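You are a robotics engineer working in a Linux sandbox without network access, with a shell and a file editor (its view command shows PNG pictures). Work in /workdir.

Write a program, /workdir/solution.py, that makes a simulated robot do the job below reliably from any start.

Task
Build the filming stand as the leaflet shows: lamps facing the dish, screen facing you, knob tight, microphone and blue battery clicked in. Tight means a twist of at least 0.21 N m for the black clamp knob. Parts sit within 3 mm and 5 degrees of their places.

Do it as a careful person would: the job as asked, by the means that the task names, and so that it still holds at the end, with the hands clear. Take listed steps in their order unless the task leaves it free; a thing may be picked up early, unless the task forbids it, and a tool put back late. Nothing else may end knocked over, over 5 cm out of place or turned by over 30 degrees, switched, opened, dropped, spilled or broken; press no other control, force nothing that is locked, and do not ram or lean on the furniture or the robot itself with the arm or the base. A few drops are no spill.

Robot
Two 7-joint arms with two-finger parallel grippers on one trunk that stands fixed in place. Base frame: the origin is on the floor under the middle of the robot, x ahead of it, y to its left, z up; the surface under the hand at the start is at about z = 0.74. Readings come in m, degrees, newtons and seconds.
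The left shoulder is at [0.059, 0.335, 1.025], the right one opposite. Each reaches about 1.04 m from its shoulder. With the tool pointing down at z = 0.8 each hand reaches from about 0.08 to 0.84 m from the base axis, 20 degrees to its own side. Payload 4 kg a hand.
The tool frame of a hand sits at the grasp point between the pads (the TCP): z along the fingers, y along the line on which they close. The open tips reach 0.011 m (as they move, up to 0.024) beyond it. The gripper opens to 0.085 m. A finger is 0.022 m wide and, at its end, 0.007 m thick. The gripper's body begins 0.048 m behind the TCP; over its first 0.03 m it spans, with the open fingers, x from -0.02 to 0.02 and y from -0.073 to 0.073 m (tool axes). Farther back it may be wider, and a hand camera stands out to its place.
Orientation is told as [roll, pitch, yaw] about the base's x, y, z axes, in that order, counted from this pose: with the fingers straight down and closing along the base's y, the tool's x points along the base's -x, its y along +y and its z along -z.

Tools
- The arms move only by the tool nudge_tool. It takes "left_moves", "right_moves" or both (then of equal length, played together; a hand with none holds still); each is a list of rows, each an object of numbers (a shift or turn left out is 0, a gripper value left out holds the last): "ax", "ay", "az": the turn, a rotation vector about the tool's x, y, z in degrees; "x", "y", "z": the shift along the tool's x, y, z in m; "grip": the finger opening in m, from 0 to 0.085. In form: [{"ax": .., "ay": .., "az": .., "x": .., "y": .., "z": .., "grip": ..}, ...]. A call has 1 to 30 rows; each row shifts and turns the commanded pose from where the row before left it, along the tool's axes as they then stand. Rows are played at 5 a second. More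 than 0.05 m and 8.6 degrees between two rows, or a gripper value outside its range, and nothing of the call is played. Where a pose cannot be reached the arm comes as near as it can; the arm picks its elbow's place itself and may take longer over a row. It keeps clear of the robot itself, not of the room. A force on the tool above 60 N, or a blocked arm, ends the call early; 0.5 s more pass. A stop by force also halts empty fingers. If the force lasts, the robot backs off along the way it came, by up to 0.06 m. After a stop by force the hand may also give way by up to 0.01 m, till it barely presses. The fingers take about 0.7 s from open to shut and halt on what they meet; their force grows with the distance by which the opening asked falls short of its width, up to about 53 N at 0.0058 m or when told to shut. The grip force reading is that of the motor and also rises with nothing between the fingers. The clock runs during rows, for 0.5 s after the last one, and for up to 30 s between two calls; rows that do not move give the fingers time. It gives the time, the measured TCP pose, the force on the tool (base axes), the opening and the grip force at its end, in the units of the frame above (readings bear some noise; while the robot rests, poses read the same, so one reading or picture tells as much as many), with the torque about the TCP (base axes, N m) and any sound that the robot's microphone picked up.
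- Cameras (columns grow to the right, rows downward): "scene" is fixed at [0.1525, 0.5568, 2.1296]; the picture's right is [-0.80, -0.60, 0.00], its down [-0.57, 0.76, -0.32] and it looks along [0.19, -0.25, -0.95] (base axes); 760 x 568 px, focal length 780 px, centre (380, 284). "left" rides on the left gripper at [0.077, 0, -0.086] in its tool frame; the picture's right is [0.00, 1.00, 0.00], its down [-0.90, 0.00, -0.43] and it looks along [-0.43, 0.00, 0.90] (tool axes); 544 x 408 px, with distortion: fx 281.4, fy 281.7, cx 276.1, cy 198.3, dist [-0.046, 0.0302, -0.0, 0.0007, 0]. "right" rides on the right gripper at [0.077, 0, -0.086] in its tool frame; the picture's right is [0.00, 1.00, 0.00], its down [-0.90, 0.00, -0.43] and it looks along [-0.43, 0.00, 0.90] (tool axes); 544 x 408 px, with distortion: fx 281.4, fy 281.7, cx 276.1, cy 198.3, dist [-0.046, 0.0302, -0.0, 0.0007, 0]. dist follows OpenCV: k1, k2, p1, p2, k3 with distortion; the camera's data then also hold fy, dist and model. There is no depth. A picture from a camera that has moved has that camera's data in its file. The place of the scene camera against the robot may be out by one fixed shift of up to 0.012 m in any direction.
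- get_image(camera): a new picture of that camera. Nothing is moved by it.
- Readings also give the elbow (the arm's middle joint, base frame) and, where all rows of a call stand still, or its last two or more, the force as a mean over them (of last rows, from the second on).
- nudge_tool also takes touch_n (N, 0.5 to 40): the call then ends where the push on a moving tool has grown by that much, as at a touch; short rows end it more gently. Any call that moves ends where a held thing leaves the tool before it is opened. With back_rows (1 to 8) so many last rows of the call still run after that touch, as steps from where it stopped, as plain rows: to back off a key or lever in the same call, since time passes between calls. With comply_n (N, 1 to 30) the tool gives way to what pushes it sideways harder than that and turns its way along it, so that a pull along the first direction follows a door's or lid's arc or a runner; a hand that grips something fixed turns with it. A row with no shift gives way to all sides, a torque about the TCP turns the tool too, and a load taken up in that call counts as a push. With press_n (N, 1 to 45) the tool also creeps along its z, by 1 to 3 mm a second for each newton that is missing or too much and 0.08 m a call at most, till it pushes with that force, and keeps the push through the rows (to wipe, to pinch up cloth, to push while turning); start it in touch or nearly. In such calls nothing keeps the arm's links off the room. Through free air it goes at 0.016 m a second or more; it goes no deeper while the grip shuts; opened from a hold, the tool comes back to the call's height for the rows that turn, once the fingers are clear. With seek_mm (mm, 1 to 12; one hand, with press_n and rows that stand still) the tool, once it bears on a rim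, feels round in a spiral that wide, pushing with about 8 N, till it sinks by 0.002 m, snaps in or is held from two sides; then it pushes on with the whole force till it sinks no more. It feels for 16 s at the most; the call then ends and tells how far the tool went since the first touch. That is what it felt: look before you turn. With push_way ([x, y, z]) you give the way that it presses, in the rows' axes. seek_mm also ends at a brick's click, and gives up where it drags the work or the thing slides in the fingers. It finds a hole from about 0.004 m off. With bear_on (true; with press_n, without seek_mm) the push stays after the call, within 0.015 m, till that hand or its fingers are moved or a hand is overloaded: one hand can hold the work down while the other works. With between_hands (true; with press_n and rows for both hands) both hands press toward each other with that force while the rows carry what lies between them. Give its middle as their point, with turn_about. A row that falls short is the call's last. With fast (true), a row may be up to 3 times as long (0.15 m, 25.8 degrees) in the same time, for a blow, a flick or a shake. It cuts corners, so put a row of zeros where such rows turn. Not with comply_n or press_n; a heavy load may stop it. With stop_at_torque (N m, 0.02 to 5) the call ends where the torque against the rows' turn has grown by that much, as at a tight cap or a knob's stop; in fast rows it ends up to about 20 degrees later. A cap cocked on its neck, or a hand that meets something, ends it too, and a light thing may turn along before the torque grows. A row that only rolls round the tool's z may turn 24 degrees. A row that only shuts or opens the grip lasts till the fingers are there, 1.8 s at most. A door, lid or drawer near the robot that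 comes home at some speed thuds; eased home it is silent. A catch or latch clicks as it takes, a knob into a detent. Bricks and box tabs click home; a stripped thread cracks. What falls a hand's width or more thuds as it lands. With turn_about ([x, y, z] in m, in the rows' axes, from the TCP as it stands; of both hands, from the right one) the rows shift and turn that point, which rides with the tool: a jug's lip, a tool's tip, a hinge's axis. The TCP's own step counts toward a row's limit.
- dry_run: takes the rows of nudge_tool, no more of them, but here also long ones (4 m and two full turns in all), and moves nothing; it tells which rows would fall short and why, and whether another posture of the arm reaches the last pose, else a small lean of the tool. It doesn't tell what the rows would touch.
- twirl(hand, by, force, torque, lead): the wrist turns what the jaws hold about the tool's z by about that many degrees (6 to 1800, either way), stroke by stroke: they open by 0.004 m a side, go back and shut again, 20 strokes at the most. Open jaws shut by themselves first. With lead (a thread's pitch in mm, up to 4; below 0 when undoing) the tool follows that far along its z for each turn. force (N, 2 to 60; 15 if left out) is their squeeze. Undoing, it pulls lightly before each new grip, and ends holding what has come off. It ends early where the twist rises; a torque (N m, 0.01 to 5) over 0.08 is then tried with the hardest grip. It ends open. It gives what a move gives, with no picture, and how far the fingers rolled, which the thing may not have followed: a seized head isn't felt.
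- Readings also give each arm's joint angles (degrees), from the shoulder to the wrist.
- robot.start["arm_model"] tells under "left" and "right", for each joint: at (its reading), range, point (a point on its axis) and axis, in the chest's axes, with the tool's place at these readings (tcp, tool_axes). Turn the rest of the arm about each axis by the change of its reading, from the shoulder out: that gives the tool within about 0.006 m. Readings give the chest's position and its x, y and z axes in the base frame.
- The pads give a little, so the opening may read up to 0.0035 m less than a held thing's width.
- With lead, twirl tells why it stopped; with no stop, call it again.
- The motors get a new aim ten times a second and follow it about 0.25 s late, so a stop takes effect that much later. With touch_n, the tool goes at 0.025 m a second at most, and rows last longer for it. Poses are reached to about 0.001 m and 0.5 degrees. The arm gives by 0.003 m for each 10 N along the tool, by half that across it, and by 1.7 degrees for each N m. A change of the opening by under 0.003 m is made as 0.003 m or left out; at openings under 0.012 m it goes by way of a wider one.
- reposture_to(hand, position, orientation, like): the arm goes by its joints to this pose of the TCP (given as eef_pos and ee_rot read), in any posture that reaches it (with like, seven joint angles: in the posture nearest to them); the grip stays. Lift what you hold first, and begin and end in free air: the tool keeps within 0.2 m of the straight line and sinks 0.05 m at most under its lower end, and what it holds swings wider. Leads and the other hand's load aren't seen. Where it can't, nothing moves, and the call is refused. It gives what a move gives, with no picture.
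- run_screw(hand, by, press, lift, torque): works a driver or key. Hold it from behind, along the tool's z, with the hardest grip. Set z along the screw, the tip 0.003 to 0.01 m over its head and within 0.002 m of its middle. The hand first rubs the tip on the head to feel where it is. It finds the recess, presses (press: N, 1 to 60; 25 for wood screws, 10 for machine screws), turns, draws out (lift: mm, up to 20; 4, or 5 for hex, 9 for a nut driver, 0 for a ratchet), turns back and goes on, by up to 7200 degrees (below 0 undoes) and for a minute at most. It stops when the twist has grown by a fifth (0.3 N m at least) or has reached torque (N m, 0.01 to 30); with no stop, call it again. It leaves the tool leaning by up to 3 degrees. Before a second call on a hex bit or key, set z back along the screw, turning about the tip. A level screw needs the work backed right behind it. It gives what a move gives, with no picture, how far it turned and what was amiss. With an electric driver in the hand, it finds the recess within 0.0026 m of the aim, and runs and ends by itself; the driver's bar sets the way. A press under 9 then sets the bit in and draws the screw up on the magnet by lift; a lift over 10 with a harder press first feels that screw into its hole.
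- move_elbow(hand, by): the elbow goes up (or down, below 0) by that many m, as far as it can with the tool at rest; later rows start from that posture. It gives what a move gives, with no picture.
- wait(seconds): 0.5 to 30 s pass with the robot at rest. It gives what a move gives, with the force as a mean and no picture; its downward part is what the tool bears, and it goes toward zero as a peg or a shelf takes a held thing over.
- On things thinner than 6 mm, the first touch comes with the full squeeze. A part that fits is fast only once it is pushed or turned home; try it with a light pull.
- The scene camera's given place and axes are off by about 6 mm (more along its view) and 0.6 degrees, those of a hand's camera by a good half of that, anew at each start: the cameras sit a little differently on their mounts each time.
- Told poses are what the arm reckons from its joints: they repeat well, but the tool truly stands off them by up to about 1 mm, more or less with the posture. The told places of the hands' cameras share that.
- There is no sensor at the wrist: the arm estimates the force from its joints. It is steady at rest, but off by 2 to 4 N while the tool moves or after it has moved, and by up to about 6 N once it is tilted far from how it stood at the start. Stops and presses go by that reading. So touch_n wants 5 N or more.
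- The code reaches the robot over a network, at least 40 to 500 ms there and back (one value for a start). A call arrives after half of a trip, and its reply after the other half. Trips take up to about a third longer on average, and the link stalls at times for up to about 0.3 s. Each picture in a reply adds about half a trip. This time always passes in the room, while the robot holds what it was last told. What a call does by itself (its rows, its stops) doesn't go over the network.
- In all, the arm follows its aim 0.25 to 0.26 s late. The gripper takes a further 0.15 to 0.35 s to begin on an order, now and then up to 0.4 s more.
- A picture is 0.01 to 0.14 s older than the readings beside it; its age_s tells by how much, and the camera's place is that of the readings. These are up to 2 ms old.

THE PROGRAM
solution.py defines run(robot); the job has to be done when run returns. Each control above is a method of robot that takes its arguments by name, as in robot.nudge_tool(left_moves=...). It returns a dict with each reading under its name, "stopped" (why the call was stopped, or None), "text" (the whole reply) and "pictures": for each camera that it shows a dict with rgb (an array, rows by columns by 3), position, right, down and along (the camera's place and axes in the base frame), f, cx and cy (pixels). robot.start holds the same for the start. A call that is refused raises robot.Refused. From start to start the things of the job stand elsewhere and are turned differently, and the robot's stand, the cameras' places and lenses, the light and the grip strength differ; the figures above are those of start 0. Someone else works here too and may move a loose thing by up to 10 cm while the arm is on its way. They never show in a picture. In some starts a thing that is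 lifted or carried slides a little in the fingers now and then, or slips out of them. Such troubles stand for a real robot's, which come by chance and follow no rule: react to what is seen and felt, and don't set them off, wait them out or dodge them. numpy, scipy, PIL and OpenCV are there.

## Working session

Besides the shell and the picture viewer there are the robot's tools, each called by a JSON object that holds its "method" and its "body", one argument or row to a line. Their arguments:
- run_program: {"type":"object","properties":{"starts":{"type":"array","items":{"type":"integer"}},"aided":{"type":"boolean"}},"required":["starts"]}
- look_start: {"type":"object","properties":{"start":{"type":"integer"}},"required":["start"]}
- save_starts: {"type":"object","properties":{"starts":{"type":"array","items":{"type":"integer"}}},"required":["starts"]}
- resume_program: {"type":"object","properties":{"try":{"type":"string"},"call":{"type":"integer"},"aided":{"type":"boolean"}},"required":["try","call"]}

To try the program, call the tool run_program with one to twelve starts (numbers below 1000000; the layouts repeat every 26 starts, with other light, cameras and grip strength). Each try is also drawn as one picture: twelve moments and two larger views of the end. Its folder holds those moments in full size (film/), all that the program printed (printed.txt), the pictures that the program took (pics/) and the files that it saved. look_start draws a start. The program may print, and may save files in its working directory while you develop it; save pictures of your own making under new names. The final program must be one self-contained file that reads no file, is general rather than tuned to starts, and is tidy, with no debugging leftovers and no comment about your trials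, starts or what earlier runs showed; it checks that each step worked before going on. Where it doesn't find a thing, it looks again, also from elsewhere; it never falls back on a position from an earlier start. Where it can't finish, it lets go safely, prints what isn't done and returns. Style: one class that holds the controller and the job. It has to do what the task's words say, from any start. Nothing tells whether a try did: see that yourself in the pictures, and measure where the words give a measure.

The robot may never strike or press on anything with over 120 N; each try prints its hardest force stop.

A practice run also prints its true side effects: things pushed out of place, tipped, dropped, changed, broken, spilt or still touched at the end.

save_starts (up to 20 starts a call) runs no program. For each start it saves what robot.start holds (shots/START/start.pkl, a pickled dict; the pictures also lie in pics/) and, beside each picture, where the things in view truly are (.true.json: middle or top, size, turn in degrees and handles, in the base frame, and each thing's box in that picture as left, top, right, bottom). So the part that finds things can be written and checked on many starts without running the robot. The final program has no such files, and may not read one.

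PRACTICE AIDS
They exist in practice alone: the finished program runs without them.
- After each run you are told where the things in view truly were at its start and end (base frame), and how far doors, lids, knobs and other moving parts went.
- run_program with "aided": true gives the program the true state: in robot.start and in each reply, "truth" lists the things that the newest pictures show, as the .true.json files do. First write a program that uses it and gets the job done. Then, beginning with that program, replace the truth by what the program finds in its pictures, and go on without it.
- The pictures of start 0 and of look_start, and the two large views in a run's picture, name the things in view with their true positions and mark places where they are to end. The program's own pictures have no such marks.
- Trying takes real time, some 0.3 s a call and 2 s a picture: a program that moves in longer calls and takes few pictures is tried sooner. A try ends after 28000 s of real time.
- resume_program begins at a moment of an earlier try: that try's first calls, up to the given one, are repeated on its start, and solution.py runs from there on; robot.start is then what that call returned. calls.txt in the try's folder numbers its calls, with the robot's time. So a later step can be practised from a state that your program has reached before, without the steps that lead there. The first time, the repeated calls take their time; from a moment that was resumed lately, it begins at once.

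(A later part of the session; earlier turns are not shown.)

```bash
cd /workdir && sed -n 295,700p src/e_job.py
```

```text
        """Finds the trays, the base and the leaflet from high above, and returns the views."""
        views = [self.view_of(hand, self.robot.start['pictures'][hand]) for hand in HANDS]
        for yaw, pitch, out in ((25, 0, 0.2), (15, -25, 0.22), (70, -10, 0.3), (25, 10, 0.4)):
            for hand in HANDS:
                wrist = pose(tool_rotation(SIDE[hand] * yaw, pitch), (0.45, 0.05 + SIDE[hand] * out, 1.42))
                self.travel(hand, wrist @ at(z=310))
                views.append(self.look(hand))
            if len(views) < 6:
                continue
            for name in ('beige tray', 'grey tray', 'base', 'leaflet'):
                if name not in self.furniture and (name != 'leaflet' or len(self.furniture) == 3):
                    middle = np.mean([thing.pose[:2, 3] for thing in self.things()] or [0], 0)
                    t = (search_leaflet(views, self.known(), middle + (0.26, 0)) if name == 'leaflet'
                         else search_board(SHAPES[name], views, self.known(), (0.3, -0.7), (0.95, 0.8)))
                    if t is not None:
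                        self.furniture[name] = Record(kind=name, shape=SHAPES[name], pose=t, doubtful=False, grasp=None)
            if len(self.furniture) == 4:
                self.built['base'] = self.furniture['base']
                self.middle = np.mean([self.furniture[name].pose[1, 3] for name in TRAYS])
                return views
        raise RuntimeError('the trays, the base and the leaflet were not all found')

    def find_everything(self):
        """Surveys the table, calibrates the cameras on the trays and the base, and finds the parts."""
        views = self.find_furniture()
        expected = [(kind, self.furniture[tray].pose @ place) for kind, tray, place in HOLDERS]
        self.unseen = joined([box_set([as_box(block(900, 2000, 0, 865, 700))])] + [placed(SHAPES[kind].hull, t) for kind, t in expected])
        views += self.survey()
        calibrate(views, [self.furniture[name] for name in ('base', 'grey tray', 'beige tray')], self.corrections, self.known()[3:])
        leaflet, middle = self.furniture['leaflet'], self.built['base'].pose[:3, 3]
        again = search_leaflet(views, self.known(leaflet), leaflet.pose[:2, 3])
        leaflet.pose = leaflet.pose if again is None else again
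        self.edge = table_edge(views, (0.2, middle[1] - 0.45), (middle[0], middle[1] + 0.45))
        for kind, tray, place in HOLDERS:
            shape, t = SHAPES[kind], self.furniture[tray].pose @ place
            guesses = scattered(shape, np.array([t, t @ at(yaw=180)]), 100, 0.002, SLIDING)
            near = best_views(views, apply(t, shape.middle), 8)
            found = best_of(shape, fits_from(shape, guesses, near, self.known(), MM, ON_TABLE, spreads(0.02, 3, 2, 0.02)))
            self.add_part(kind, found.pose if is_plausible(found) and pose_distances(shape, found.pose[None], t)[0] < 2.1 * shape.radius else None)
        for kind in SEARCH_ORDER:
            while sum(part.kind == kind for part in self.parts) < sum(step.kind == kind for step in STEPS):
                self.add_part(kind, None)
        missing = sorted((part for part in self.parts if part.pose is None), key=lambda part: SEARCH_ORDER.index(part.kind))
        results = [self.find_in(part, views, *self.work_area()) for part in missing]
        self.unseen = box_set([])
        for part, found in zip(missing, results):
            if found and not is_settled(found):
                self.look_closer(part)

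    def find_in(self, part, views, low, high):
        """Searches the views for a part between two corners of the table, and notes what comes of it."""
        found = search(part.shape, views, self.known(part), [*low, TABLE + 0.007], [*high, TABLE + 0.007 + min(1.7 * part.shape.radius, 0.09)])
        part.pose, part.doubtful = found and found.pose, not found
        return found

    def look_closer(self, part):
        """Makes sure of a part's pose from near by."""
        middle = apply(part.pose, part.shape.middle)
        views = self.look_round(middle, 0.17 + part.shape.radius, slant=33)
        if len(views) > 1:
            found = fit_at(part.shape, middle, views, self.known(part))
            again = judged(part.shape, fitted(part.shape, part.pose, views, self.known(part)), views, self.known(part))
            found = max((found, laid_flat(part.shape, again, views, self.known(part))), key=lambda result: result.evidence)
            good = is_plausible(found) and found.edges > 0.42 and not is_buried(part.shape, found.pose, self.known(part))
            part.pose, part.doubtful = found.pose if good else None, not good

    def find_again(self, part):
        """Looks for a part that may not be where it was: first there and near there, then on the whole table."""
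        if part.pose is not None:
            middle, others = apply(part.pose, part.shape.middle), self.known(part)
            was, part.doubtful = part.pose, True
            views = self.look_round((middle + (*middle[:2], TABLE)) / 2, 0.3, 4, 24)
            still = judged(part.shape, fitted(part.shape, was, views, others, spreads(2, 3, 3, 2), 3), views, others)
            found = self.find_in(part, views, np.maximum(middle[:2] - 0.2, self.work_area()[0]), middle[:2] + 0.2)
            elsewhere = found is None or pose_distances(part.shape, found.pose[None], was)[0] > 2 * part.shape.radius
            if is_plausible(still) and still.edges > 0.45 and (elsewhere or still.evidence > found.evidence):
                part.pose, part.doubtful = laid_flat(part.shape, still, views, others).pose, False
            elif found and not is_settled(found):
                self.look_closer(part)
        for offset in (25, 50):
            if part.doubtful:
                found = self.find_in(part, self.survey(offset), *self.work_area())
                if found and not is_settled(found):
                    self.look_closer(part)
        if part.doubtful:
            raise RuntimeError(f'the {part.kind} is nowhere to be seen')

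    def see_held(self, hand, views):
        """Measures how the held part sits between the pads."""
        part, tool = self.held[hand], self.tools[hand]
        axes = tool[:3, :3]
        freedom = np.diag([0.0, 1, 0, 1, 0, 1]) @ np.kron(np.eye(2), axes.T)
        belief = spreads(2 if part.kind == 'dish' else 0.5, 2, 1.2, 0.4, axes[:, [2, 0, 1]])
        found = refitted(part.shape, part.pose, views, self.known(part), belief, 0.008, freedom, apply(tool, 0.01 * EZ))
        if found.edges > 0.25:
            part.pose, part.grasp.pose = found.pose, inverse(found.pose) @ tool
        elif found.due > 60:
            raise RuntimeError(f'the {part.kind} does not sit in the hand as it should')

    def see_stand(self, view, host):
        """Measures the base, and the built part that is to take the next one."""
        for name in dict.fromkeys(('base', host)):
            thing = self.built[name]
            belief, freedom = (spreads(0.02, 1, 2, 0.02), ON_TABLE) if name == 'base' else (SEATED, np.diag([0.2, 0.2, 0.3, 1, 1, 0]))
            found = refitted(thing.shape, thing.pose, [view], self.known(thing), belief, 0.003, freedom)
            if found.edges > 0.3 and found.due > 100:
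                self.move_stand(name, found.pose)
            elif found.due > 500 and name == 'base':
                thing.doubtful = True
                raise RuntimeError('the base is not where it was')

    def find_base_again(self):
        base = self.built['base']
        middle = base.pose[:3, 3]
        views = self.look_round(middle, 0.36, 3, 22)
        others = [(thing.shape, thing.pose) for thing in self.things() if self.is_loose(thing)]
        guesses = scattered(base.shape, base.pose[None], 3000, 0.05, np.diag([0, 0, 0.6, 1, 1, 0]))
        found = best_of(base.shape, fits_from(base.shape, guesses, views, others, 0.015, ON_TABLE, STANDING))
        if found.edges < 0.35:
            raise RuntimeError('the base was not found again')
        self.move_stand('base', found.pose)
        base.doubtful = False

    # ----- Planning how to take a part ------------------------------------------------------------

    def can_go(self, hand, part, grasp, tools, obstacles, loaded=False):
        """Whether an arm can come down on each of the tool poses in turn, holding the part from the first on."""
        arm, joints, now = self.arms[hand], self.joints(hand), self.tools[hand]
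        carrying = loaded_hand(part.shape, grasp)
        for tool in tools:
            about = obstacles if loaded else joined([obstacles, placed(part.shape.hull, tool @ inverse(grasp.pose))])
            body = carrying if loaded else hand_boxes(OPEN)
            above, after = cleared(body, tool, about), cleared(carrying, tool, obstacles)
            route = plan_route(arm, joints, now, above, body, about)
            down = straight_way(above, tool, 0.01)
            if route is None or box_gaps(hand_boxes(min(grasp.width + PLAY, OPEN)), down, obstacles).min() < 0.5 * MM:
                return False
            track = followed(arm, route.joints, np.concatenate([down[::3], straight_way(tool, after, 0.03)]))
            if track is None:
                return False
            joints, now, loaded = track[-1], after, True
        return True

    def plan_transfer(self, part, goals, extra, usable=None, without=()):
        """How to get a part to one of the goal poses: with one hand, or by passing it to the other; or None."""
        grasps, (ground, others) = grasps_of(part.kind), self.scenery(part, *without)
        obstacles, starts = joined([ground, others]), part.pose[None]
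        if part.shape.folds == ROUND:
            level = np.cross(EZ, part.pose[:3, 2]) + 1e-6 * EY
            starts = nearest_alike(part.shape, part.pose, pose(np.stack([np.cross(level, part.pose[:3, 2]), level, part.pose[:3, 2]], 1))) @ part.shape.symmetries
        picks = grasp_options(self.arms, part.shape, grasps, starts, ground, others, 70, 45)
        if not any(np.isfinite(costs).any() for costs in picks.costs.values()):
            return None
        places = grasp_options(self.arms, part.shape, grasps, goals, ground, others, 62, 28)
        for hand in HANDS:
            picks.costs[hand] += grasps.cost[:, None] + 0.4 * (angle_of(inverse(self.tools[hand]) @ picks.tools) / 180) ** 2
            places.costs[hand] += extra + (0 if usable is None else np.where(usable, 0, np.inf)[:, None])
        passing = None
        for _ in range(40):
            totals = {hand: picks.costs[hand].min(1) + places.costs[hand].min(1) for hand in HANDS}
            hand = min(HANDS, key=lambda h: totals[h].min())
            g = np.argmin(totals[hand])
            if totals[hand][g] > 7 and passing is None:
                passing = self.plan_passing(part, grasps, starts, goals, picks, places, obstacles) or False
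            if not np.isfinite(totals[hand][g]) or (passing and passing.cost < totals[hand][g]):
                break
            s, grasp = np.argmin(picks.costs[hand][g]), chosen(grasps, g)
            p = np.argmin(places.costs[hand][g] + 0.6 * (angle_of(inverse(starts[s]) @ goals) / 180) ** 2)
            if self.can_go(hand, part, grasp, [picks.tools[g, s], places.tools[g, p]], obstacles):
                return Record(cost=totals[hand][g], hand=hand, grasp=grasp, start=starts[s], goal=goals[p], second=None)
            failed, k = (places, p) if self.can_go(hand, part, grasp, [picks.tools[g, s]], obstacles) else (picks, s)
            between = inverse(failed.tools[g, k]) @ failed.tools
            failed.costs[hand][(angle_of(between) < 10) & (np.linalg.norm(between[..., :3, 3], axis=-1) < 0.012)] = np.inf
        return passing or None

    def plan_passing(self, part, grasps, starts, goals, picks, places, obstacles):
        """A plan in which one hand lifts the part and the other takes it over in the air, or None."""
        pairs = [(cost, giver, a, b) for giver in HANDS
                 for cost, a, b in grasp_pairs(grasps, picks.costs[giver].min(1), places.costs[OTHER[giver]].min(1) + grasps.cost, opposed)]
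        for cost, giver, a, b in sorted(pairs)[:10]:
            taker, first, second = OTHER[giver], chosen(grasps, a), chosen(grasps, b)
            s, p = np.argmin(picks.costs[giver][a]), np.argmin(places.costs[taker][b])
            for meeting in meeting_poses(self.arms, {giver: first, taker: second}, part.shape, obstacles)[:4]:
                if (self.can_go(giver, part, first, [picks.tools[a, s], meeting @ first.pose], obstacles)
                        and self.can_go(taker, part, second, [meeting @ second.pose, places.tools[b, p]], obstacles)):
                    return Record(cost=cost + 4, hand=giver, grasp=first, start=starts[s], goal=goals[p], second=second, meeting=meeting)
        return None

    def spare_places(self, part, most=30):
        """Poses in which the part would lie flat on a free patch of a tray, and what each costs."""
        grid = grid_between((-0.12, -0.12, 0), (0.12, 0.12, 0), (0.03, 0.03, 1)).reshape(-1, 3)
        spots = np.vstack([apply(self.furniture[name].pose, grid + SHAPES[name].floor * EZ) for name in TRAYS])
        r = turn(EZ, np.arange(0, 360, 30)) @ levelled(part.shape, part.pose)
        lying = pose(r, -((part.shape.corners - part.shape.middle) @ r[0, 2]).min() * EZ - r @ part.shape.middle)
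        goals = shifted(lying, spots[:, None]).reshape(-1, 4, 4)
        gaps = box_gaps(part.shape.hull, goals, self.scenery(part)[1], 0.05)
        middles = np.repeat(spots, len(r), 0)
        rim = np.tile(np.repeat(np.abs(grid).max(1), len(r)), 2) + 0.8 * part.shape.radius - 0.13
        costs = (((0.05 - gaps) / 0.02) ** 2 + (np.maximum(rim, 0) / 0.02) ** 2
                 + 3 * np.linalg.norm(middles - part.pose[:3, 3], axis=1)
                 + (np.maximum(0.24 - np.abs(middles[:, 1] - self.built['base'].pose[1, 3]), 0) / 0.03) ** 2)
        best = np.argsort(np.where(gaps > 0.01, costs, np.inf))[:min(np.sum(gaps > 0.01), most)]
        return goals[best], costs[best]

    # ----- Taking, passing and putting down -------------------------------------------------------

    def shut_on(self, hand, kind, grasp):
        self.grip(hand, max(grasp.width - 0.003, 0) if grasp.edgewise else 0)
        if not self.spans(hand, grasp.width) or self.opening(hand) > grasp.width + 0.005:
            self.grip(hand, min(grasp.width + 0.016, OPEN))
            raise RuntimeError(f'the {hand} hand did not get hold of the {kind}')

    def close_on(self, hand, part, grasp):
        """Shuts the fingers on a part and notes how it is held."""
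        self.shut_on(hand, part.kind, grasp)
        short = (inverse(part.pose @ grasp.pose) @ self.tools[hand])[:3, 3] * (1, 0, 1)
        part.grasp = Record(**{**vars(grasp), 'pose': grasp.pose @ pose(position=short)})
        part.doubtful, self.held[hand] = False, part

    def reach_round(self, hand, part, grasp):
        """Looks at a part from above and comes down round it."""
        if self.opening(hand) < OPEN - 0.005:
            self.grip(hand, OPEN)
        above = cleared(hand_boxes(OPEN), part.pose @ grasp.pose, joined(self.scenery()))
        self.travel(hand, above)
        view, part.doubtful = self.look(hand), True
        belief, freedom = (FLAT, ON_TABLE) if lean_of(part.shape, part.pose) < 0.5 else (LEANING, np.diag([0.2, 0.2, 1, 1, 1, 0]))
        found = refitted(part.shape, part.pose, [view], self.known(part), belief, 0.003, freedom)
        if found.edges < 0.33 or found.colours < 0.25 or found.moved > 0.008:
            raise RuntimeError(f'the {part.kind} is not as it was')
        part.pose = found.pose
        tool = part.pose @ grasp.pose
        opening = best_opening(grasp.width, tool, self.scenery(part)[1])
        self.shift_to(hand, shifted(tool, (above[2, 3] - tool[2, 3]) * EZ), opening=opening)
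        if self.feel_to(hand, tool) > 0.004:
            raise RuntimeError(f'the {hand} hand met something on its way down to the {part.kind}')

    def pass_over(self, giver, plan):
        """Holds the part out, and lets the other hand take it."""
        part, taker = self.held[giver], OTHER[giver]
        self.travel(giver, plan.meeting @ part.grasp.pose)
        self.see_held(giver, [self.look(giver)])
        back = pose(position=-0.06 * EZ)
        if self.opening(taker) < OPEN - 0.005:
            self.grip(taker, OPEN)
        self.travel(taker, part.pose @ plan.second.pose @ back)
        found = refitted(part.shape, part.pose, [self.look(taker)], self.known(part), spreads(1, 1, 1.2, 1.2), 0.002, ANYHOW)
        if found.edges > 0.3:
            part.grasp.pose = inverse(found.pose) @ self.tools[giver]
            part.pose = found.pose
        tool = part.pose @ plan.second.pose
        self.shift_to(taker, tool @ back, opening=min(plan.second.width + 0.014, OPEN))
        if self.feel_to(taker, tool) > 0.004:
            raise RuntimeError(f'the {taker} hand could not reach round the {part.kind}')
        self.check_hold(giver)
        width = part.grasp.width
        self.close_on(taker, part, plan.second)
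        del self.held[giver]
        self.grip(giver, min(width + 0.014, OPEN))
        self.shift_to(giver, self.tools[giver] @ back, 0.012)
        self.check_hold(taker)
        self.rest(giver)

    def take(self, part, plan):
        """Grips a part as planned, and returns the hand."""
        part.pose = plan.start
        self.rest(OTHER[plan.hand])
        self.reach_round(plan.hand, part, plan.grasp)
        self.close_on(plan.hand, part, plan.grasp)
        return plan.hand

    def fetch(self, part, plan):
        """Carries out a plan as far as holding the part in the hand that is to place it, and returns that hand."""
        self.rise(self.take(part, plan))
        if plan.second is None:
            return plan.hand
        self.pass_over(plan.hand, plan)
        return OTHER[plan.hand]

    def put_down(self, hand, goal):
        part = self.held[hand]
        self.travel(hand, cleared(self.body(hand), goal @ part.grasp.pose, joined(self.scenery(part))))
        self.feel_to(hand, shifted(goal @ part.grasp.pose, -0.012 * EZ), 6)
        self.let_go(hand)
        part.doubtful = True
        self.rise(hand, 0.05)

    def set_aside(self, part, plan=None):
        """Takes a part that is in the way, or lies badly, to a free patch of a tray."""
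        plan = plan or self.plan_transfer(part, *self.spare_places(part))
        if plan is None:
            raise RuntimeError(f'the {part.kind} is in the way and cannot be moved')
        self.put_down(self.fetch(part, plan), plan.goal)
        self.find_again(part)

    def free_hand(self, hand):
        """After a trouble: puts down what the hand holds, or else opens it, and takes it clear."""
        part = self.held.get(hand)
        if part:
            self.rise(hand, 0.01)
            goals, extra = self.spare_places(part)
            grasp = Record(**{name: np.array([value]) for name, value in vars(part.grasp).items()})
            options = grasp_options({hand: self.arms[hand]}, part.shape, grasp, goals, *self.scenery(part), 85, 45)
            costs, obstacles = options.costs[hand][0] + extra, joined(self.scenery(part))
            for k in np.argsort(costs)[:12]:
                if np.isfinite(costs[k]) and self.can_go(hand, part, part.grasp, [options.tools[0, k]], obstacles, True):
                    return self.put_down(hand, goals[k])
            return self.put_down(hand, shifted(part.pose, apply(goals[0], part.shape.middle) - apply(part.pose, part.shape.middle)))
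        if box_gaps(self.body(hand), self.tools[hand], joined(self.scenery()))[0] < 0.015:
            self.rise(hand)

    # ----- The leaflet's steps --------------------------------------------------------------------

    def place_base(self):
        """Brings the base within easy reach, with its front to the robot."""
        base = self.built['base']
        target = np.array([max(self.edge + 0.115, min(base.pose[0, 3], 0.52)), self.middle])
        for _ in range(8):
            amiss = wrapped(FACING_YAW - heading(base.pose[:3, 0]))
            far = base.pose[0, 3] > target[0] + 0.025
            if abs(amiss) < 5 and not far:
                return
            plan = self.plan_base(target, amiss) or (far and self.plan_base(target, 0))
            if not plan:
                raise RuntimeError('there is no way to move the base')
            if plan.blocking:
                self.set_aside(plan.blocking[0])
            else:
                self.carry_base(plan)
                self.find_base_again()
        raise RuntimeError('the base did not come all the way')

    def plan_base(self, target, amiss):
        """The way for the base, a grasp for each hand and the loose parts that lie in that way; or None."""
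        base, grasps = self.built['base'], grasps_of('base')
        fixed = joined(placed(thing.shape.hull, thing.pose) for thing in self.furniture.values() if thing is not base)
        loose = [part for part in self.parts if part.pose is not None]
        boxes = [placed(part.shape.hull, part.pose) for part in loose]
        lift, suiting = (BASE_LIFT, balanced) if abs(amiss) > 15 else (0, apart)
        way = base_way(base.pose, target, amiss, lift, base.shape.hull, fixed, joined(boxes))[1]
        gaps = [box_gaps(base.shape.hull, way, one) for one in boxes]
        blocking = [part for part, gap in zip(loose, gaps) if gap.min() < min(MM, gap[0] - 2 * MM)]
        grasps = chosen(grasps, (grasps.cost < 0.6) & (grasps.pose[:, 2, 2] < -0.8) & (grasps.pose[:, 2, 3] > 0.041))
        options = grasp_options(self.arms, base.shape, grasps, way[[*range(0, len(way), 3), -1]], *self.scenery(base, *blocking), 45, 25)
        costs = [options.costs[hand].mean(1) + 3 * grasps.cost + 1.5 * np.abs(grasps.pose[:, 0, 1]) for hand in HANDS]
        for _, *pair in grasp_pairs(grasps, *costs, suiting):
            holds = {hand: chosen(grasps, g) for hand, g in zip(HANDS, pair)}
            if all(self.can_follow(hand, way @ holds[hand].pose) for hand in HANDS):
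                return Record(holds=holds, way=way, blocking=blocking)
        return None

    def can_follow(self, hand, tools):
        """Whether an arm can get from its resting posture to the first of the tool poses, and on through the others."""
        arm, above = self.arms[hand], shifted(tools[0], 0.06 * EZ)
        joints = followed(arm, np.array(EASY_POSTURES[hand], float), straight_way(forward(arm, np.array([EASY_POSTURES[hand]]))[0][0], self.rest_pose(hand)))[-1]
        route = plan_route(arm, joints, self.rest_pose(hand), above, hand_boxes(OPEN), joined(self.scenery()))
        return route is not None and followed(arm, route.joints, tools) is not None

    def carry_base(self, plan):
        """Takes the base by two of its sockets, moves it along the planned way and lets go."""
        base = self.built['base']
        for hand in HANDS:
            self.rest(hand)
        for hand in HANDS:
            self.reach_round(hand, base, plan.holds[hand])
        try:
            for hand in HANDS:
                self.shut_on(hand, 'base', plan.holds[hand])
            starts = dict(self.tools)
            way = shifted(plan.way, 0.2 * (plan.way[:, 2:3, 3] - plan.way[0, 2, 3]) * EZ)  # the arms sag under the load
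            moves = np.concatenate([straight_way(a, b, 0.007, 3) for a, b in zip(way, way[1:])]) @ inverse(way[0])
            if self.play_together({hand: rows_along(starts[hand], moves @ starts[hand]) + [{}] for hand in HANDS}):
                holding = [hand for hand in HANDS if self.spans(hand, plan.holds[hand].width)]
                drops = {hand: (starts[hand][2, 3] - self.tools[hand][2, 3]) * np.linspace(0.1, 1, 10)[:, None] * EZ for hand in holding}
                self.play_together({hand: rows_along(self.tools[hand], shifted(self.tools[hand], drops[hand])) for hand in holding}, touch_n=20)
            moved = self.tools['left'] @ inverse(starts['left']) @ base.pose
            base.pose = pose(turn(EZ, heading(moved[:3, 0])), [*moved[:2, 3], TABLE])
        finally:
            self.play_together({hand: [{'grip': plan.holds[hand].width + 0.018}, {}] for hand in HANDS})
        for hand in HANDS:
            self.rise(hand, 0.05)

    def seat_of(self, step):
        return self.built[step.host].pose @ step.seat

    def height_over_seat(self, part, step):
        """How far the part stands above its seat; infinite if it isn't in line with it."""
        local = inverse(self.seat_of(step)) @ nearest_alike(part.shape, part.pose, self.seat_of(step))
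        return local[2, 3] if np.linalg.norm(local[:2, 3]) < 0.005 and angle_of(local) < 9 else np.inf

    def parts_for(self, step):
        """The loose parts of the step's kind; only the one at the seat, if one has been left there."""
        parts = [part for part in self.parts if part.kind == step.kind and self.is_loose(part)]
        shape, seat = SHAPES[step.kind], self.seat_of(step)
        there = [part for part in parts if part.pose is not None and box_gaps(shape.hull, part.pose, placed(shape.hull, seat))[0] < 0.01]
        return there[:1] or parts

    def plan_step(self, step, detours=3):
        """The loose part that is the easiest to bring to the step's seat, and the plan; clears the way if need be."""
        parts = self.parts_for(step)
        goals = self.seat_of(step) @ SHAPES[step.kind].symmetries
        extra, usable = np.zeros(len(goals)), None
        if step.kind == 'knob':
            poses = grasps_of('knob').pose
            usable = (poses[:, 2, 2] < -0.999) & (np.linalg.norm(poses[:, :2, 3], axis=1) < MM)
        elif step.depth > 0.012:
```

```bash
cd /workdir && cat src/a_geometry.py src/b_parts.py
```

```text
"""Builds the filming stand of the leaflet with two arms and their hand cameras.

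Every part has a small solid model.  The models are fitted to the edges and colours in the
pictures, grasps are planned against them, and each part is looked at again before it is
taken, while it is held and after it has been put in its place.
"""
import functools
import itertools
from types import SimpleNamespace as Record

import cv2
import numpy as np
from scipy.spatial.transform import Rotation

MM = 0.001
TABLE = 0.74
EX, EY, EZ = np.eye(3)


# ---------------------------------------------------------------------------------------------
# Poses are 4 x 4 matrices in metres; angles are in degrees unless a name says otherwise.
# ---------------------------------------------------------------------------------------------

def unit(v):
    v = np.asarray(v, float)
    return v / np.maximum(np.linalg.norm(v, axis=-1, keepdims=True), 1e-12)


def turn(axis, degrees):
    """Rotation matrix (or matrices) about an axis."""
    cross = np.cross(np.eye(3), unit(axis)[..., None, :])
    angle = np.radians(np.asarray(degrees, float))[..., None, None]
    return np.eye(3) + np.sin(angle) * cross + (1 - np.cos(angle)) * cross @ cross


def pose(rotation=np.eye(3), position=(0, 0, 0)):
    rotation, position = np.asarray(rotation, float), np.asarray(position, float)
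    out = np.zeros(np.broadcast_shapes(rotation.shape[:-2], position.shape[:-1]) + (4, 4))
    out[..., :3, :3], out[..., :3, 3], out[..., 3, 3] = rotation, position, 1
    return out


def at(x=0, y=0, z=0, yaw=0):
    """A pose given in millimetres."""
    return pose(turn(EZ, yaw), np.array([x, y, z]) * MM)


def inverse(t):
    r = np.swapaxes(t[..., :3, :3], -1, -2)
    return pose(r, -(r @ t[..., :3, 3:])[..., 0])


def apply(t, points):
    return np.asarray(points) @ np.swapaxes(t[..., :3, :3], -1, -2) + (t[:3, 3] if t.ndim == 2 else t[..., None, :3, 3])


def shifted(t, by):
    return pose(t[..., :3, :3], t[..., :3, 3] + by)


def twisted(t, change, about):
    """t after a turn about a point and a shift; change = rotation vector (radians) and shift."""
    r = Rotation.from_rotvec(change[:3]).as_matrix()
    return pose(r, about - r @ about + change[3:]) @ t


def rotation_vector(r):
    return Rotation.from_matrix(r).as_rotvec()


def angle_of(r):
    return np.degrees(np.arccos(np.clip((np.trace(r[..., :3, :3], axis1=-2, axis2=-1) - 1) / 2, -1, 1)))


def angle_between(a, b):
    return np.degrees(np.arccos(np.clip(np.sum(unit(a) * unit(b), -1), -1, 1)))


def swing(a, b):
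    """The shortest rotation that takes direction a to direction b."""
    axis = np.cross(a, b)
    if np.linalg.norm(axis) < 1e-9:
        axis = np.cross(a, np.eye(3)[np.argmin(np.abs(a))])
    return turn(axis, angle_between(a, b))


def heading(v):
    return np.degrees(np.arctan2(v[1], v[0]))


def wrapped(degrees):
    return (degrees + 180) % 360 - 180


# ---------------------------------------------------------------------------------------------
# Solid models: blocks less pockets, turned profiles and painted patches, given in millimetres.
# ---------------------------------------------------------------------------------------------

RIDGE, GROOVE, SMOOTH, PAINTED = range(4)
ANY_HUE = (0, 360)
PAINTS = {  # ranges of hue, saturation and value
    'black': (ANY_HUE, (0, 0.16), (0, 76)), 'slate': (ANY_HUE, (0, 0.08), (50, 112)),
    'graphite': (ANY_HUE, (0, 0.11), (62, 135)), 'grey': (ANY_HUE, (0, 0.07), (118, 195)),
    'steel': (ANY_HUE, (0, 0.14), (105, 235)), 'white': (ANY_HUE, (0, 0.16), (165, 256)),
    'beige': ((31, 46), (0.17, 0.3), (150, 240)), 'cream': ((32, 56), (0.14, 0.5), (110, 256)),
    'red': ((-10, 8), (0.5, 1), (50, 256)), 'orange': ((13, 26), (0.6, 1), (90, 256)),
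    'yellow': ((43, 58), (0.5, 1), (110, 256)), 'lime': ((70, 100), (0.3, 1), (90, 256)),
    'green': ((85, 160), (0.13, 0.55), (60, 230)), 'blue': ((205, 230), (0.38, 1), (85, 256)),
    'wood': ((20, 34), (0.3, 0.55), (70, 220)), 'navy': ((198, 240), (0.12, 0.8), (40, 180)),
}


def paint_table(hues, saturations, values):
    """For every tone, how well it goes with a paint (0 to 1)."""
    def inside(x, ends, soft):
        return np.exp(-0.5 * (np.maximum(np.abs(x - np.mean(ends)) - np.ptp(ends) / 2, 0) / soft) ** 2)

    hue, saturation, value = (np.indices((64, 32, 32)).reshape(3, -1) + 0.5) * [[360 / 64], [1 / 32], [8]]
    hue = np.mean(hues) + wrapped(hue - np.mean(hues))
    return inside(hue, hues, 4) * inside(saturation, saturations, 0.035) * inside(value, values, np.where(value > values[1], 0.15, 0.09) * value + 2)


PAINT_TABLES = np.array([paint_table(*ranges) for ranges in PAINTS.values()], np.float32)


def block(width, depth, bottom, top, x=0, y=0):
    return np.array([[x - width / 2, y - depth / 2, bottom], [x + width / 2, y + depth / 2, top]], float)


def filled_cells(blocks, pockets):
    """Cuts space at every face and tells which cells are solid."""
    every = np.array(list(blocks) + list(pockets))
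    cuts = [np.unique(every[:, :, a].round(6)) for a in range(3)]
    middles = np.stack(np.meshgrid(*[(c[1:] + c[:-1]) / 2 for c in cuts], indexing='ij'), -1)
    solid = np.zeros(middles.shape[:3], bool)
    for boxes, value in ((blocks, True), (pockets, False)):
        for low, high in boxes:
            solid[((middles > low) & (middles < high)).all(-1)] = value
    return cuts, solid


def cell_edges(cuts, solid):
    """Straight edges as (start, end, normal, other normal, kind)."""
    edges = []
    for a in range(3):
        b, c = (a + 1) % 3, (a + 2) % 3
        s = np.pad(solid, 1).transpose(b, c, a).astype(int)
        code = s[:-1, :-1] + 2 * s[1:, :-1] + 4 * s[:-1, 1:] + 8 * s[1:, 1:]
        for quadrant, kind in itertools.product(range(4), (RIDGE, GROOVE)):
            change = np.diff((code == (1 << quadrant if kind == RIDGE else 15 - (1 << quadrant))).astype(int))
            side = -1 if kind == RIDGE else 1
            normals = side * (2 * (quadrant & 1) - 1) * np.eye(3)[b], side * ((quadrant & 2) - 1) * np.eye(3)[c]
            for (i, j, first), (_, _, last) in zip(np.argwhere(change > 0), np.argwhere(change < 0)):
                ends = np.zeros((2, 3))
                ends[:, b], ends[:, c], ends[:, a] = cuts[b][i], cuts[c][j], cuts[a][[first, last]]
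                edges.append((*ends, *normals, kind))
    return edges


def merged_cells(cuts, solid):
    """Few boxes that together fill the solid cells."""
    left, boxes = solid.copy(), []
    while left.any():
        low = np.argwhere(left.transpose(2, 0, 1))[0][[1, 2, 0]]
        high = low + 1
        for a in range(3):
            while high[a] < solid.shape[a] and solid[tuple(map(slice, low, high + np.eye(3, dtype=int)[a]))].all():
                high[a] += 1
        left[tuple(map(slice, low, high))] = False
        boxes.append([[cuts[a][end[a]] for a in range(3)] for end in (low, high)])
    return boxes


def face_points(low, high, step):
    """Points and normals on the six faces of a box."""
    for a, side in itertools.product(range(3), (0, 1)):
        counts = np.maximum(((high - low) / step).round().astype(int), 1)
        ticks = [low[k] + (np.arange(counts[k]) + 0.5) / counts[k] * (high[k] - low[k]) for k in range(3)]
        ticks[a] = np.array([(low, high)[side][a]])
        yield np.stack(np.meshgrid(*ticks), -1).reshape(-1, 3), (2 * side - 1) * np.eye(3)[a]


def lathe(profile, paints=None, x=0, y=0, cores=(), facets=36):
    """A turned body: (radius, height) from its bottom outward and up; cores are solid drums in it."""
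    return Record(profile=np.array(profile, float), paints=paints, centre=np.array([x, y, 0.0]),
                  cores=cores, facets=facets)


def lathe_surface(body, paint, step):
    """Edges and painted surface points of a turned body."""
    edges, skin = [], []
    ring = lambda offset: turn(EZ, (np.arange(body.facets + 1) + offset) * 360 / body.facets)
    corner, middle = ring(0), ring(0.5)
    points = np.c_[body.profile[:, 0], np.zeros(len(body.profile)), body.profile[:, 1]]
    along = unit(np.diff(points, axis=0))
    normals = np.cross(EY, along)
    paints = body.paints or [paint] * len(along)
    for i, normal in enumerate(normals):
        a, b = points[i], points[i + 1]
        rows = max(int(round(np.linalg.norm(b - a) / step)), 1)
        for p in a + (np.arange(rows)[:, None] + 0.5) / rows * (b - a):
            count = max(int(2 * np.pi * p[0] / step), 3)
            around = turn(EZ, np.arange(count) * 360 / count)
            skin.append((around @ p + body.centre, around @ normal, paints[i]))
        for k in range(body.facets):
            if normal[0] > 0.05:
                edges.append((corner[k + 1] @ a + body.centre, corner[k + 1] @ b + body.centre,
                              middle[k] @ normal, middle[k + 1] @ normal, SMOOTH))
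            if i:
                bend = angle_between(normals[i - 1], normal)
                hollow = along[i] @ normals[i - 1] > 1e-6
                kind = (GROOVE if hollow else RIDGE) if bend > 38 else PAINTED if paints[i] != paints[i - 1] else SMOOTH
                if kind != SMOOTH or not hollow:
                    wide = a * [1 / np.cos(np.pi / body.facets), 1, 1]
                    edges.append((corner[k] @ wide + body.centre, corner[k + 1] @ wide + body.centre,
                                  middle[k] @ normals[i - 1], middle[k] @ normal, kind))
    return edges, skin


def patch(centre, across, up, paint, oval=False):
    """A flat painted mark; across and up are its half axes, and it faces along across x up."""
    return Record(centre=np.array(centre, float), across=np.array(across, float), up=np.array(up, float),
                  paint=paint, oval=oval)


def patch_surface(mark, step):
    normal = unit(np.cross(mark.across, mark.up))
    angles = np.radians(np.arange(0, 361, 30) if mark.oval else np.arange(45, 406, 90))
    reach = 1.03 if mark.oval else np.sqrt(2)
    rim = mark.centre + reach * (np.cos(angles)[:, None] * mark.across + np.sin(angles)[:, None] * mark.up)
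    counts = [max(int(2 * np.linalg.norm(half) / step), 5) for half in (mark.across, mark.up)]
    u, v = [g.reshape(-1, 1) for g in np.meshgrid(*[(np.arange(n) + 0.5) * 2 / n - 1 for n in counts])]
    points = (mark.centre + u * mark.across + v * mark.up)[(np.hypot(u, v)[:, 0] < 0.9) | (not mark.oval)]
    return [(a, b, normal, normal, PAINTED) for a, b in zip(rim, rim[1:])], [(points, normal, mark.paint)]


def under_patch(mark, points):
    offset = points - mark.centre
    u, v = offset @ mark.across / (mark.across @ mark.across), offset @ mark.up / (mark.up @ mark.up)
    return (np.abs(offset @ unit(np.cross(mark.across, mark.up))) < 1.5) & (np.maximum(abs(u), abs(v)) < 1.15)


def drum_boxes(radius, bottom, top, x=0, y=0):
    """Four boxes whose union is the octagon round a drum."""
    half = np.array([radius, radius * np.tan(np.pi / 8), (top - bottom) / 2]) * MM
    return [(at(x, y, (top + bottom) / 2, yaw), half) for yaw in (0, 45, 90, 135)]


def box_set(boxes):
    """Boxes as arrays of poses and half sizes."""
    return Record(poses=np.array([b[0] for b in boxes]).reshape(-1, 4, 4),
                  halves=np.array([b[1] for b in boxes]).reshape(-1, 3))


def as_box(ends):
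    return at(*np.mean(ends, axis=0)), (np.array(ends[1]) - ends[0]) / 2 * MM


def within(points, boxes):
    inside = np.zeros(len(points), bool)
    for low, high in boxes:
        inside |= ((points > low) & (points < high)).all(1)
    return inside


def lit_sides(middles, normal, other, kind, blocks, rims_above):
    """For each edge the way onto its brighter side, where that is known: a rim outshines its pocket."""
    lit = np.zeros_like(middles)
    for a, b in ((normal, other), (other, normal)):
        rim = within(middles + 0.3 * (b - a), blocks) & ~within(middles + 0.3 * (a - b), blocks)
        rim |= (a[:, 2] > 0.9) & (middles[:, 2] > rims_above)
        lit[rim & (kind == RIDGE)] = -b[rim & (kind == RIDGE)]
    return lit


def make_shape(paint, blocks=(), pockets=(), lathes=(), patches=(), step=2.5, floor=0, folds=1, reversible=False):
    """A solid model.  Boards have a floor; folds and reversible tell how it can be turned and look the same."""
    edges, skin, solids = [], [], []
    if len(blocks):
        cuts, solid = filled_cells(blocks, pockets)
        edges += cell_edges(cuts, solid)
        solids = merged_cells(cuts, solid)
        for low, high in blocks:
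            for points, normal in face_points(low, high, 1.5 * step):
                bare = ~within(points + 0.1 * normal, blocks)
                for mark in patches:
                    bare &= ~under_patch(mark, points)
                hole = within(points - 0.1 * normal, pockets)
                skin.append((points[bare & ~hole], normal, paint))
    for body in lathes:
        more_edges, more_skin = lathe_surface(body, paint, 1.5 * step)
        edges, skin = edges + more_edges, skin + more_skin
    for mark in patches:
        more_edges, more_skin = patch_surface(mark, 1.5 * step)
        edges, skin = edges + more_edges, skin + more_skin
    skin = [s for s in skin if s[2] and len(s[0])]
    start, end, normal, other, kind = map(np.array, zip(*edges))
    lengths = np.linalg.norm(end - start, axis=1)
    counts = np.maximum((lengths / step).round().astype(int), 1)
    line = np.repeat(np.arange(len(counts)), counts)
    share = np.concatenate([(np.arange(n) + 0.5) / n for n in counts])
    drums = [(*core, *body.centre[:2]) for body in lathes for core in body.cores]
    corners = np.vstack([start, end]) * MM
    middle = (corners.min(0) + corners.max(0)) / 2
    turns = turn(EZ, np.arange(folds) * 360 / folds)
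    turns = np.concatenate([turns, turn(EY, 180) @ turns]) if reversible else turns
    paints = np.concatenate([[list(PAINTS).index(s[2])] * len(s[0]) for s in skin])
    tones = PAINT_TABLES[np.unique(paints)].max(0).reshape(-1, 32)
    shaded = np.maximum(tones, tones[:, np.minimum(np.arange(32) * 1.25, 31).astype(int)]).ravel()
    return Record(
        tones=shaded, symmetries=pose(turns, middle - turns @ middle), folds=folds, reversible=reversible, floor=floor * MM,
        paint=paint, lines=np.stack([start, end], 1) * MM, line=line, share=share,
        points=(start[line] + share[:, None] * (end - start)[line]) * MM, tangents=unit(end - start)[line],
        normals=np.stack([normal, other])[:, line], kinds=kind[line], lengths=(lengths / counts)[line] * MM,
        lit=lit_sides((start + end) / 2, normal, other, kind, blocks, floor + 1 if floor else np.inf)[line],
        skin=np.vstack([s[0] for s in skin]) * MM,
        skin_normals=np.vstack([np.broadcast_to(s[1], s[0].shape) for s in skin]),
        skin_paints=paints,
        handles=box_set([as_box(b) for b in blocks]), solids=box_set([as_box(b) for b in solids]),
        drums=np.array(drums).reshape(-1, 5) * MM,
        hull=box_set([as_box(b) for b in blocks] + [b for d in drums for b in drum_boxes(*d)]),
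        corners=np.unique(corners.round(6), axis=0), middle=middle,
        radius=np.linalg.norm(corners - middle, axis=1).max())


def placed(boxes, t):
    return Record(poses=t @ boxes.poses, halves=boxes.halves)


def some(boxes, which):
    return Record(poses=boxes.poses[which], halves=boxes.halves[which])


def joined(sets):
    sets = list(sets) + [box_set([])]
    return Record(poses=np.concatenate([s.poses for s in sets]), halves=np.concatenate([s.halves for s in sets]))


def box_entries(boxes, eye, points, slack):
    """For each point, the share of the way from the eye at which the line of sight first enters a box."""
    if not len(boxes.poses) or not len(points):
        return np.full(len(points), np.inf)
    rotations, halves = boxes.poses[:, :3, :3], boxes.halves[..., None] - slack
    origin = np.swapaxes((eye - boxes.poses[:, None, :3, 3]) @ rotations, 1, 2)
    rays = np.swapaxes(rotations, 1, 2) @ (points - eye).T
    rays = np.where(np.abs(rays) < 1e-9, 1e-9, rays)
    spread, centre = np.abs(halves / rays), -origin / rays
    enter, leave = (centre - spread).max(1), (centre + spread).min(1)
    return np.where((enter < leave) & (leave > 0), enter, np.inf).min(0)


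def boxes_hold(boxes, points, slack=0):
    """Whether each point lies in one of the boxes."""
    return (np.abs((points - boxes.poses[:, None, :3, 3]) @ boxes.poses[:, :3, :3]) < boxes.halves[:, None] - slack).all(-1).any(0)


def boxes_hide(boxes, eye, points, slack=0.4 * MM):
    """Whether boxes stand between the eye and each point."""
    return box_entries(boxes, eye, points, slack) < 1


def drums_hide(drums, eye, points, slack=0.4 * MM):
    """Whether upright drums (radius, bottom, top, x, y) stand between the eye and each point."""
    hidden = np.zeros(len(points), bool)
    rays = points - eye
    rise = np.where(np.abs(rays[:, 2]) < 1e-9, 1e-9, rays[:, 2])
    for radius, bottom, top, x, y in drums:
        origin = eye[:2] - (x, y)
        a, b = np.sum(rays[:, :2] ** 2, 1) + 1e-15, rays[:, :2] @ origin
        root = np.sqrt(np.maximum(b * b - a * (origin @ origin - (radius - slack) ** 2), 0))
        low, high = (bottom + slack - eye[2]) / rise, (top - slack - eye[2]) / rise
        enter = np.maximum((-b - root) / a, np.minimum(low, high))
        leave = np.minimum((-b + root) / a, np.maximum(low, high))
        hidden |= (enter < leave) & (enter < 1) & (leave > 0)
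    return hidden


def shape_hides(shape, t, eye, points):
    back = inverse(t)
    eye, points = apply(back, eye), apply(back, points)
    return boxes_hide(shape.solids, eye, points) | drums_hide(shape.drums, eye, points)


def box_gaps(moving, frames, fixed, beyond=0.03):
    """Least gap between a set of boxes, put at each of the frames, and a fixed set (below 0: overlap)."""
    frames = np.reshape(frames, (-1, 4, 4))
    gaps = np.full(len(frames), beyond)
    if not len(fixed.poses) or not len(moving.poses):
        return gaps
    reach, everything = np.linalg.norm(moving.halves, axis=1), fixed
    spans = np.einsum('nij,nj->ni', np.abs(fixed.poses[:, :3, :3]), fixed.halves)
    for first in range(0, len(frames), 100):
        poses = frames[first:first + 100, None] @ moving.poses
        centres, extent = poses[..., :3, 3].reshape(-1, 3), np.tile(reach + beyond, len(poses))[:, None]
        about = ((everything.poses[:, :3, 3] + spans > (centres - extent).min(0))
                 & (everything.poses[:, :3, 3] - spans < (centres + extent).max(0))).all(1)
        if not about.any():
            continue
        fixed = Record(poses=everything.poses[about], halves=everything.halves[about])
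        local = (centres[None] - fixed.poses[:, None, :3, 3]) @ fixed.poses[:, :3, :3]
        apart = np.linalg.norm(np.maximum(np.abs(local) - fixed.halves[:, None], 0), axis=-1)
        j, f, i = np.nonzero(apart.reshape(len(apart), len(poses), -1) < reach + beyond)
        offset = local.reshape(len(apart), len(poses), -1, 3)[j, f, i]
        r = np.swapaxes(fixed.poses[j, :3, :3], 1, 2) @ poses[f, i, :3, :3]
        a, b, size = fixed.halves[j], moving.halves[i], np.abs(r)
        gap = np.maximum((np.abs(offset) - a - np.einsum('nij,nj->ni', size, b)).max(1, initial=-1),
                         (np.abs(np.einsum('nij,ni->nj', r, offset)) - b - np.einsum('nij,ni->nj', size, a)).max(1, initial=-1))
        near = np.nonzero(gap < beyond)[0]
        offset, r, a, b, size, gap = offset[near], r[near], a[near], b[near], size[near], gap[near]
        for p, q in itertools.product(range(3), repeat=2):
            p1, p2, q1, q2 = (p + 1) % 3, (p + 2) % 3, (q + 1) % 3, (q + 2) % 3
            length = np.hypot(r[:, p1, q], r[:, p2, q])
            span = (np.abs(offset[:, p2] * r[:, p1, q] - offset[:, p1] * r[:, p2, q])
                    - a[:, p1] * size[:, p2, q] - a[:, p2] * size[:, p1, q]
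                    - b[:, q1] * size[:, p, q2] - b[:, q2] * size[:, p, q1])
            gap = np.where(length > 0.05, np.maximum(gap, span / np.maximum(length, 0.05)), gap)
        np.minimum.at(gaps, first + f[near], gap)
    return gaps


# ---------------------------------------------------------------------------------------------
# The kit.  Each shape stands on its origin as it does in the finished stand, its front toward -y.
# ---------------------------------------------------------------------------------------------

def board(paint, width, depth, top, sockets, lathes=()):
    """A plate with sockets given as (x, y, inner width, inner depth, wall, height)."""
    walls = [block(w + 2 * wall, d + 2 * wall, top, height, x, y) for x, y, w, d, wall, height in sockets]
    holes = [block(w, d, top, height + 1, x, y) for x, y, w, d, _, height in sockets]
    return make_shape(paint, [block(width, depth, 0, top)] + walls, holes, lathes, step=4, floor=top)


def brick(paint, width, depth, height):
    return make_shape(paint, [block(width, depth, 0, height)], step=2 if height < 50 else 3,
                      folds=4 if width == depth else 2, reversible=True)


def easel(width, height):
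    """A printed sheet of any colours, with the room that its stand takes up behind it."""
    shape = make_shape('white', [block(width, 4, 0, height)], step=5)
    shape.tones = np.ones_like(shape.tones)
    shape.solids = shape.hull = box_set([as_box(block(width + 4, 100, -2, height, 0, 47.9))])
    return shape


ROUND = 24


SHAPES = {
    'base': board('slate', 244, 200, 13.8, [
        (0, 70, 20.5, 20.5, 4.85, 65), (0, 26, 111.2, 5, 3.8, 29), (-78, 72, 61.2, 9.9, 3.8, 35),
        (78, 72, 57.1, 20.9, 3.8, 35), (-100, -30, 15, 15, 4.75, 40), (100, -30, 15, 15, 4.75, 40)],
        [lathe([(26, 15), (26, 19), (22.45, 19), (22.45, 15)], y=-30)]),
    'grey tray': board('grey', 317.7, 317.7, 10, [
        (-105, 115, 22, 22, 4.8, 35), (-20, 115, 16.2, 16.2, 4.8, 30), (40, 115, 16.2, 16.2, 4.8, 30),
        (115, 115, 58, 22.2, 4.8, 22), (-75, 35, 112, 6, 4.8, 21), (80, 35, 62.2, 11.4, 4.8, 25)]),
    'beige tray': board('beige', 317.7, 317.7, 10, [
        (-100, 110, 50, 6, 4.8, 25), (-10, 110, 50, 6, 4.8, 25), (90, 110, 8, 8, 4.8, 25), (-100, 30, 32, 14, 4.8, 20),
        (-10, 30, 32, 14, 4.8, 20), (90, 30, 26, 12, 4.8, 20), (90, -40, 27, 27, 4.8, 20)]),
    'leaflet': easel(421, 297),
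    'card': brick('white', 110, 4, 80),
    'dish': make_shape('green', lathes=[lathe([(0, 0), (21, 0), (28, 5), (31, 12), (33, 26), (30, 26), (28, 13), (20, 5), (0, 4)],
                                              cores=[(22, 0, 5), (30, 5, 12), (33, 12, 26)])], step=3, folds=ROUND),
    'monitor': make_shape('navy', [block(60, 9, 0, 115)], step=3, patches=[
        patch((0, -4.5, 68.6), (18, 0, 0), (0, 0, 18), 'lime', True), patch((0, -4.5, 20), (5.3, 0, 0), (0, 0, 5.3), 'red', True)]),
    'power bank': brick('white', 56, 20, 85),
    'stalk': brick('steel', 14, 14, 90),
    'head': make_shape('graphite', [block(56, 36, 0, 50)],
                       [block(49.1, 5.1, 4.5, 51, 0, -12.65), block(41, 8, 7, 51, 0, -15), block(31.1, 13, 28, 51, 0, 5),
                        block(15, 15, -1, 20, 0, 3)], patches=[patch((0, -10.1, 28), (22, 0, 0), (0, 0, 20), 'cream')], step=2),
    'diffuser': brick('white', 48, 4, 62),
    'yellow battery': brick('yellow', 30, 12, 40),
    'column': make_shape('steel', [block(20, 20, 0, 170)], lathes=[lathe([(4, 170), (4, 186), (0, 186)], cores=[(4, 170, 186)])], step=3, folds=4),
    'boom': make_shape('red', [block(34, 77, 0, 32, 0, 54.5), block(21.7, 58.7, 16.5, 31.3, 0, -13.35), block(66, 49.6, 0, 31, 0, -67.5)],
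                       [block(57.7, 41.8, 13.2, 33, 0, -67.5), block(29.4, 29.4, -1, 33, 0, -67.5), block(9.8, 9.8, -1, 33, 0, 32.5),
                        block(20.6, 20.6, -1, 24, 0, 32.5), block(6.9, 6.9, 16, 33, 0, 80.3)]),
    'knob': make_shape('black', lathes=[lathe([(0, 0), (9, 0), (9, 6), (15.3, 6), (15.3, 20), (4.25, 20), (4.25, 17)],
                                              cores=[(9, 0, 6), (15.3, 6, 20)])], step=2, folds=ROUND),
    'microphone': make_shape('black', lathes=[lathe(
        [(0, 0), (1.8, 0), (3, 2.8), (3, 14), (8.9, 14), (8.9, 40), (9, 56), (6.9, 59), (0, 60)],
        ['steel'] * 3 + ['black'] * 2 + ['steel'] * 3, cores=[(3, 0, 14), (9, 14, 59)])], step=2, folds=ROUND),
    'camera': make_shape('black', [block(56, 40, 12, 47)], [block(24.8, 11, 25, 48)], [lathe([(0, 0), (12, 0), (12, 12)], cores=[(12, 0, 12)])],
                         [patch((s * 20, s * 12, 47.3), (3.4, 0, 0), (0, 3.4, 0), 'red', True) for s in (-1, 1)], step=2, folds=2),
    'windshield': make_shape('orange', lathes=[lathe(
        [(9.5, 12), (9.5, 0), (16, 0), (16, 24.5), (15, 28.6), (12.2, 32.3), (8, 35), (3.3, 36.3), (0, 36.5)],
        cores=[(16, 0, 26), (12.5, 26, 32), (7, 32, 35.5)])], step=2, folds=ROUND),
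    'blue battery': brick('blue', 24, 10, 34),
}
SHAPES['base'].handles = some(SHAPES['base'].handles, [1, 5, 6])  # it is moved by its square sockets
```

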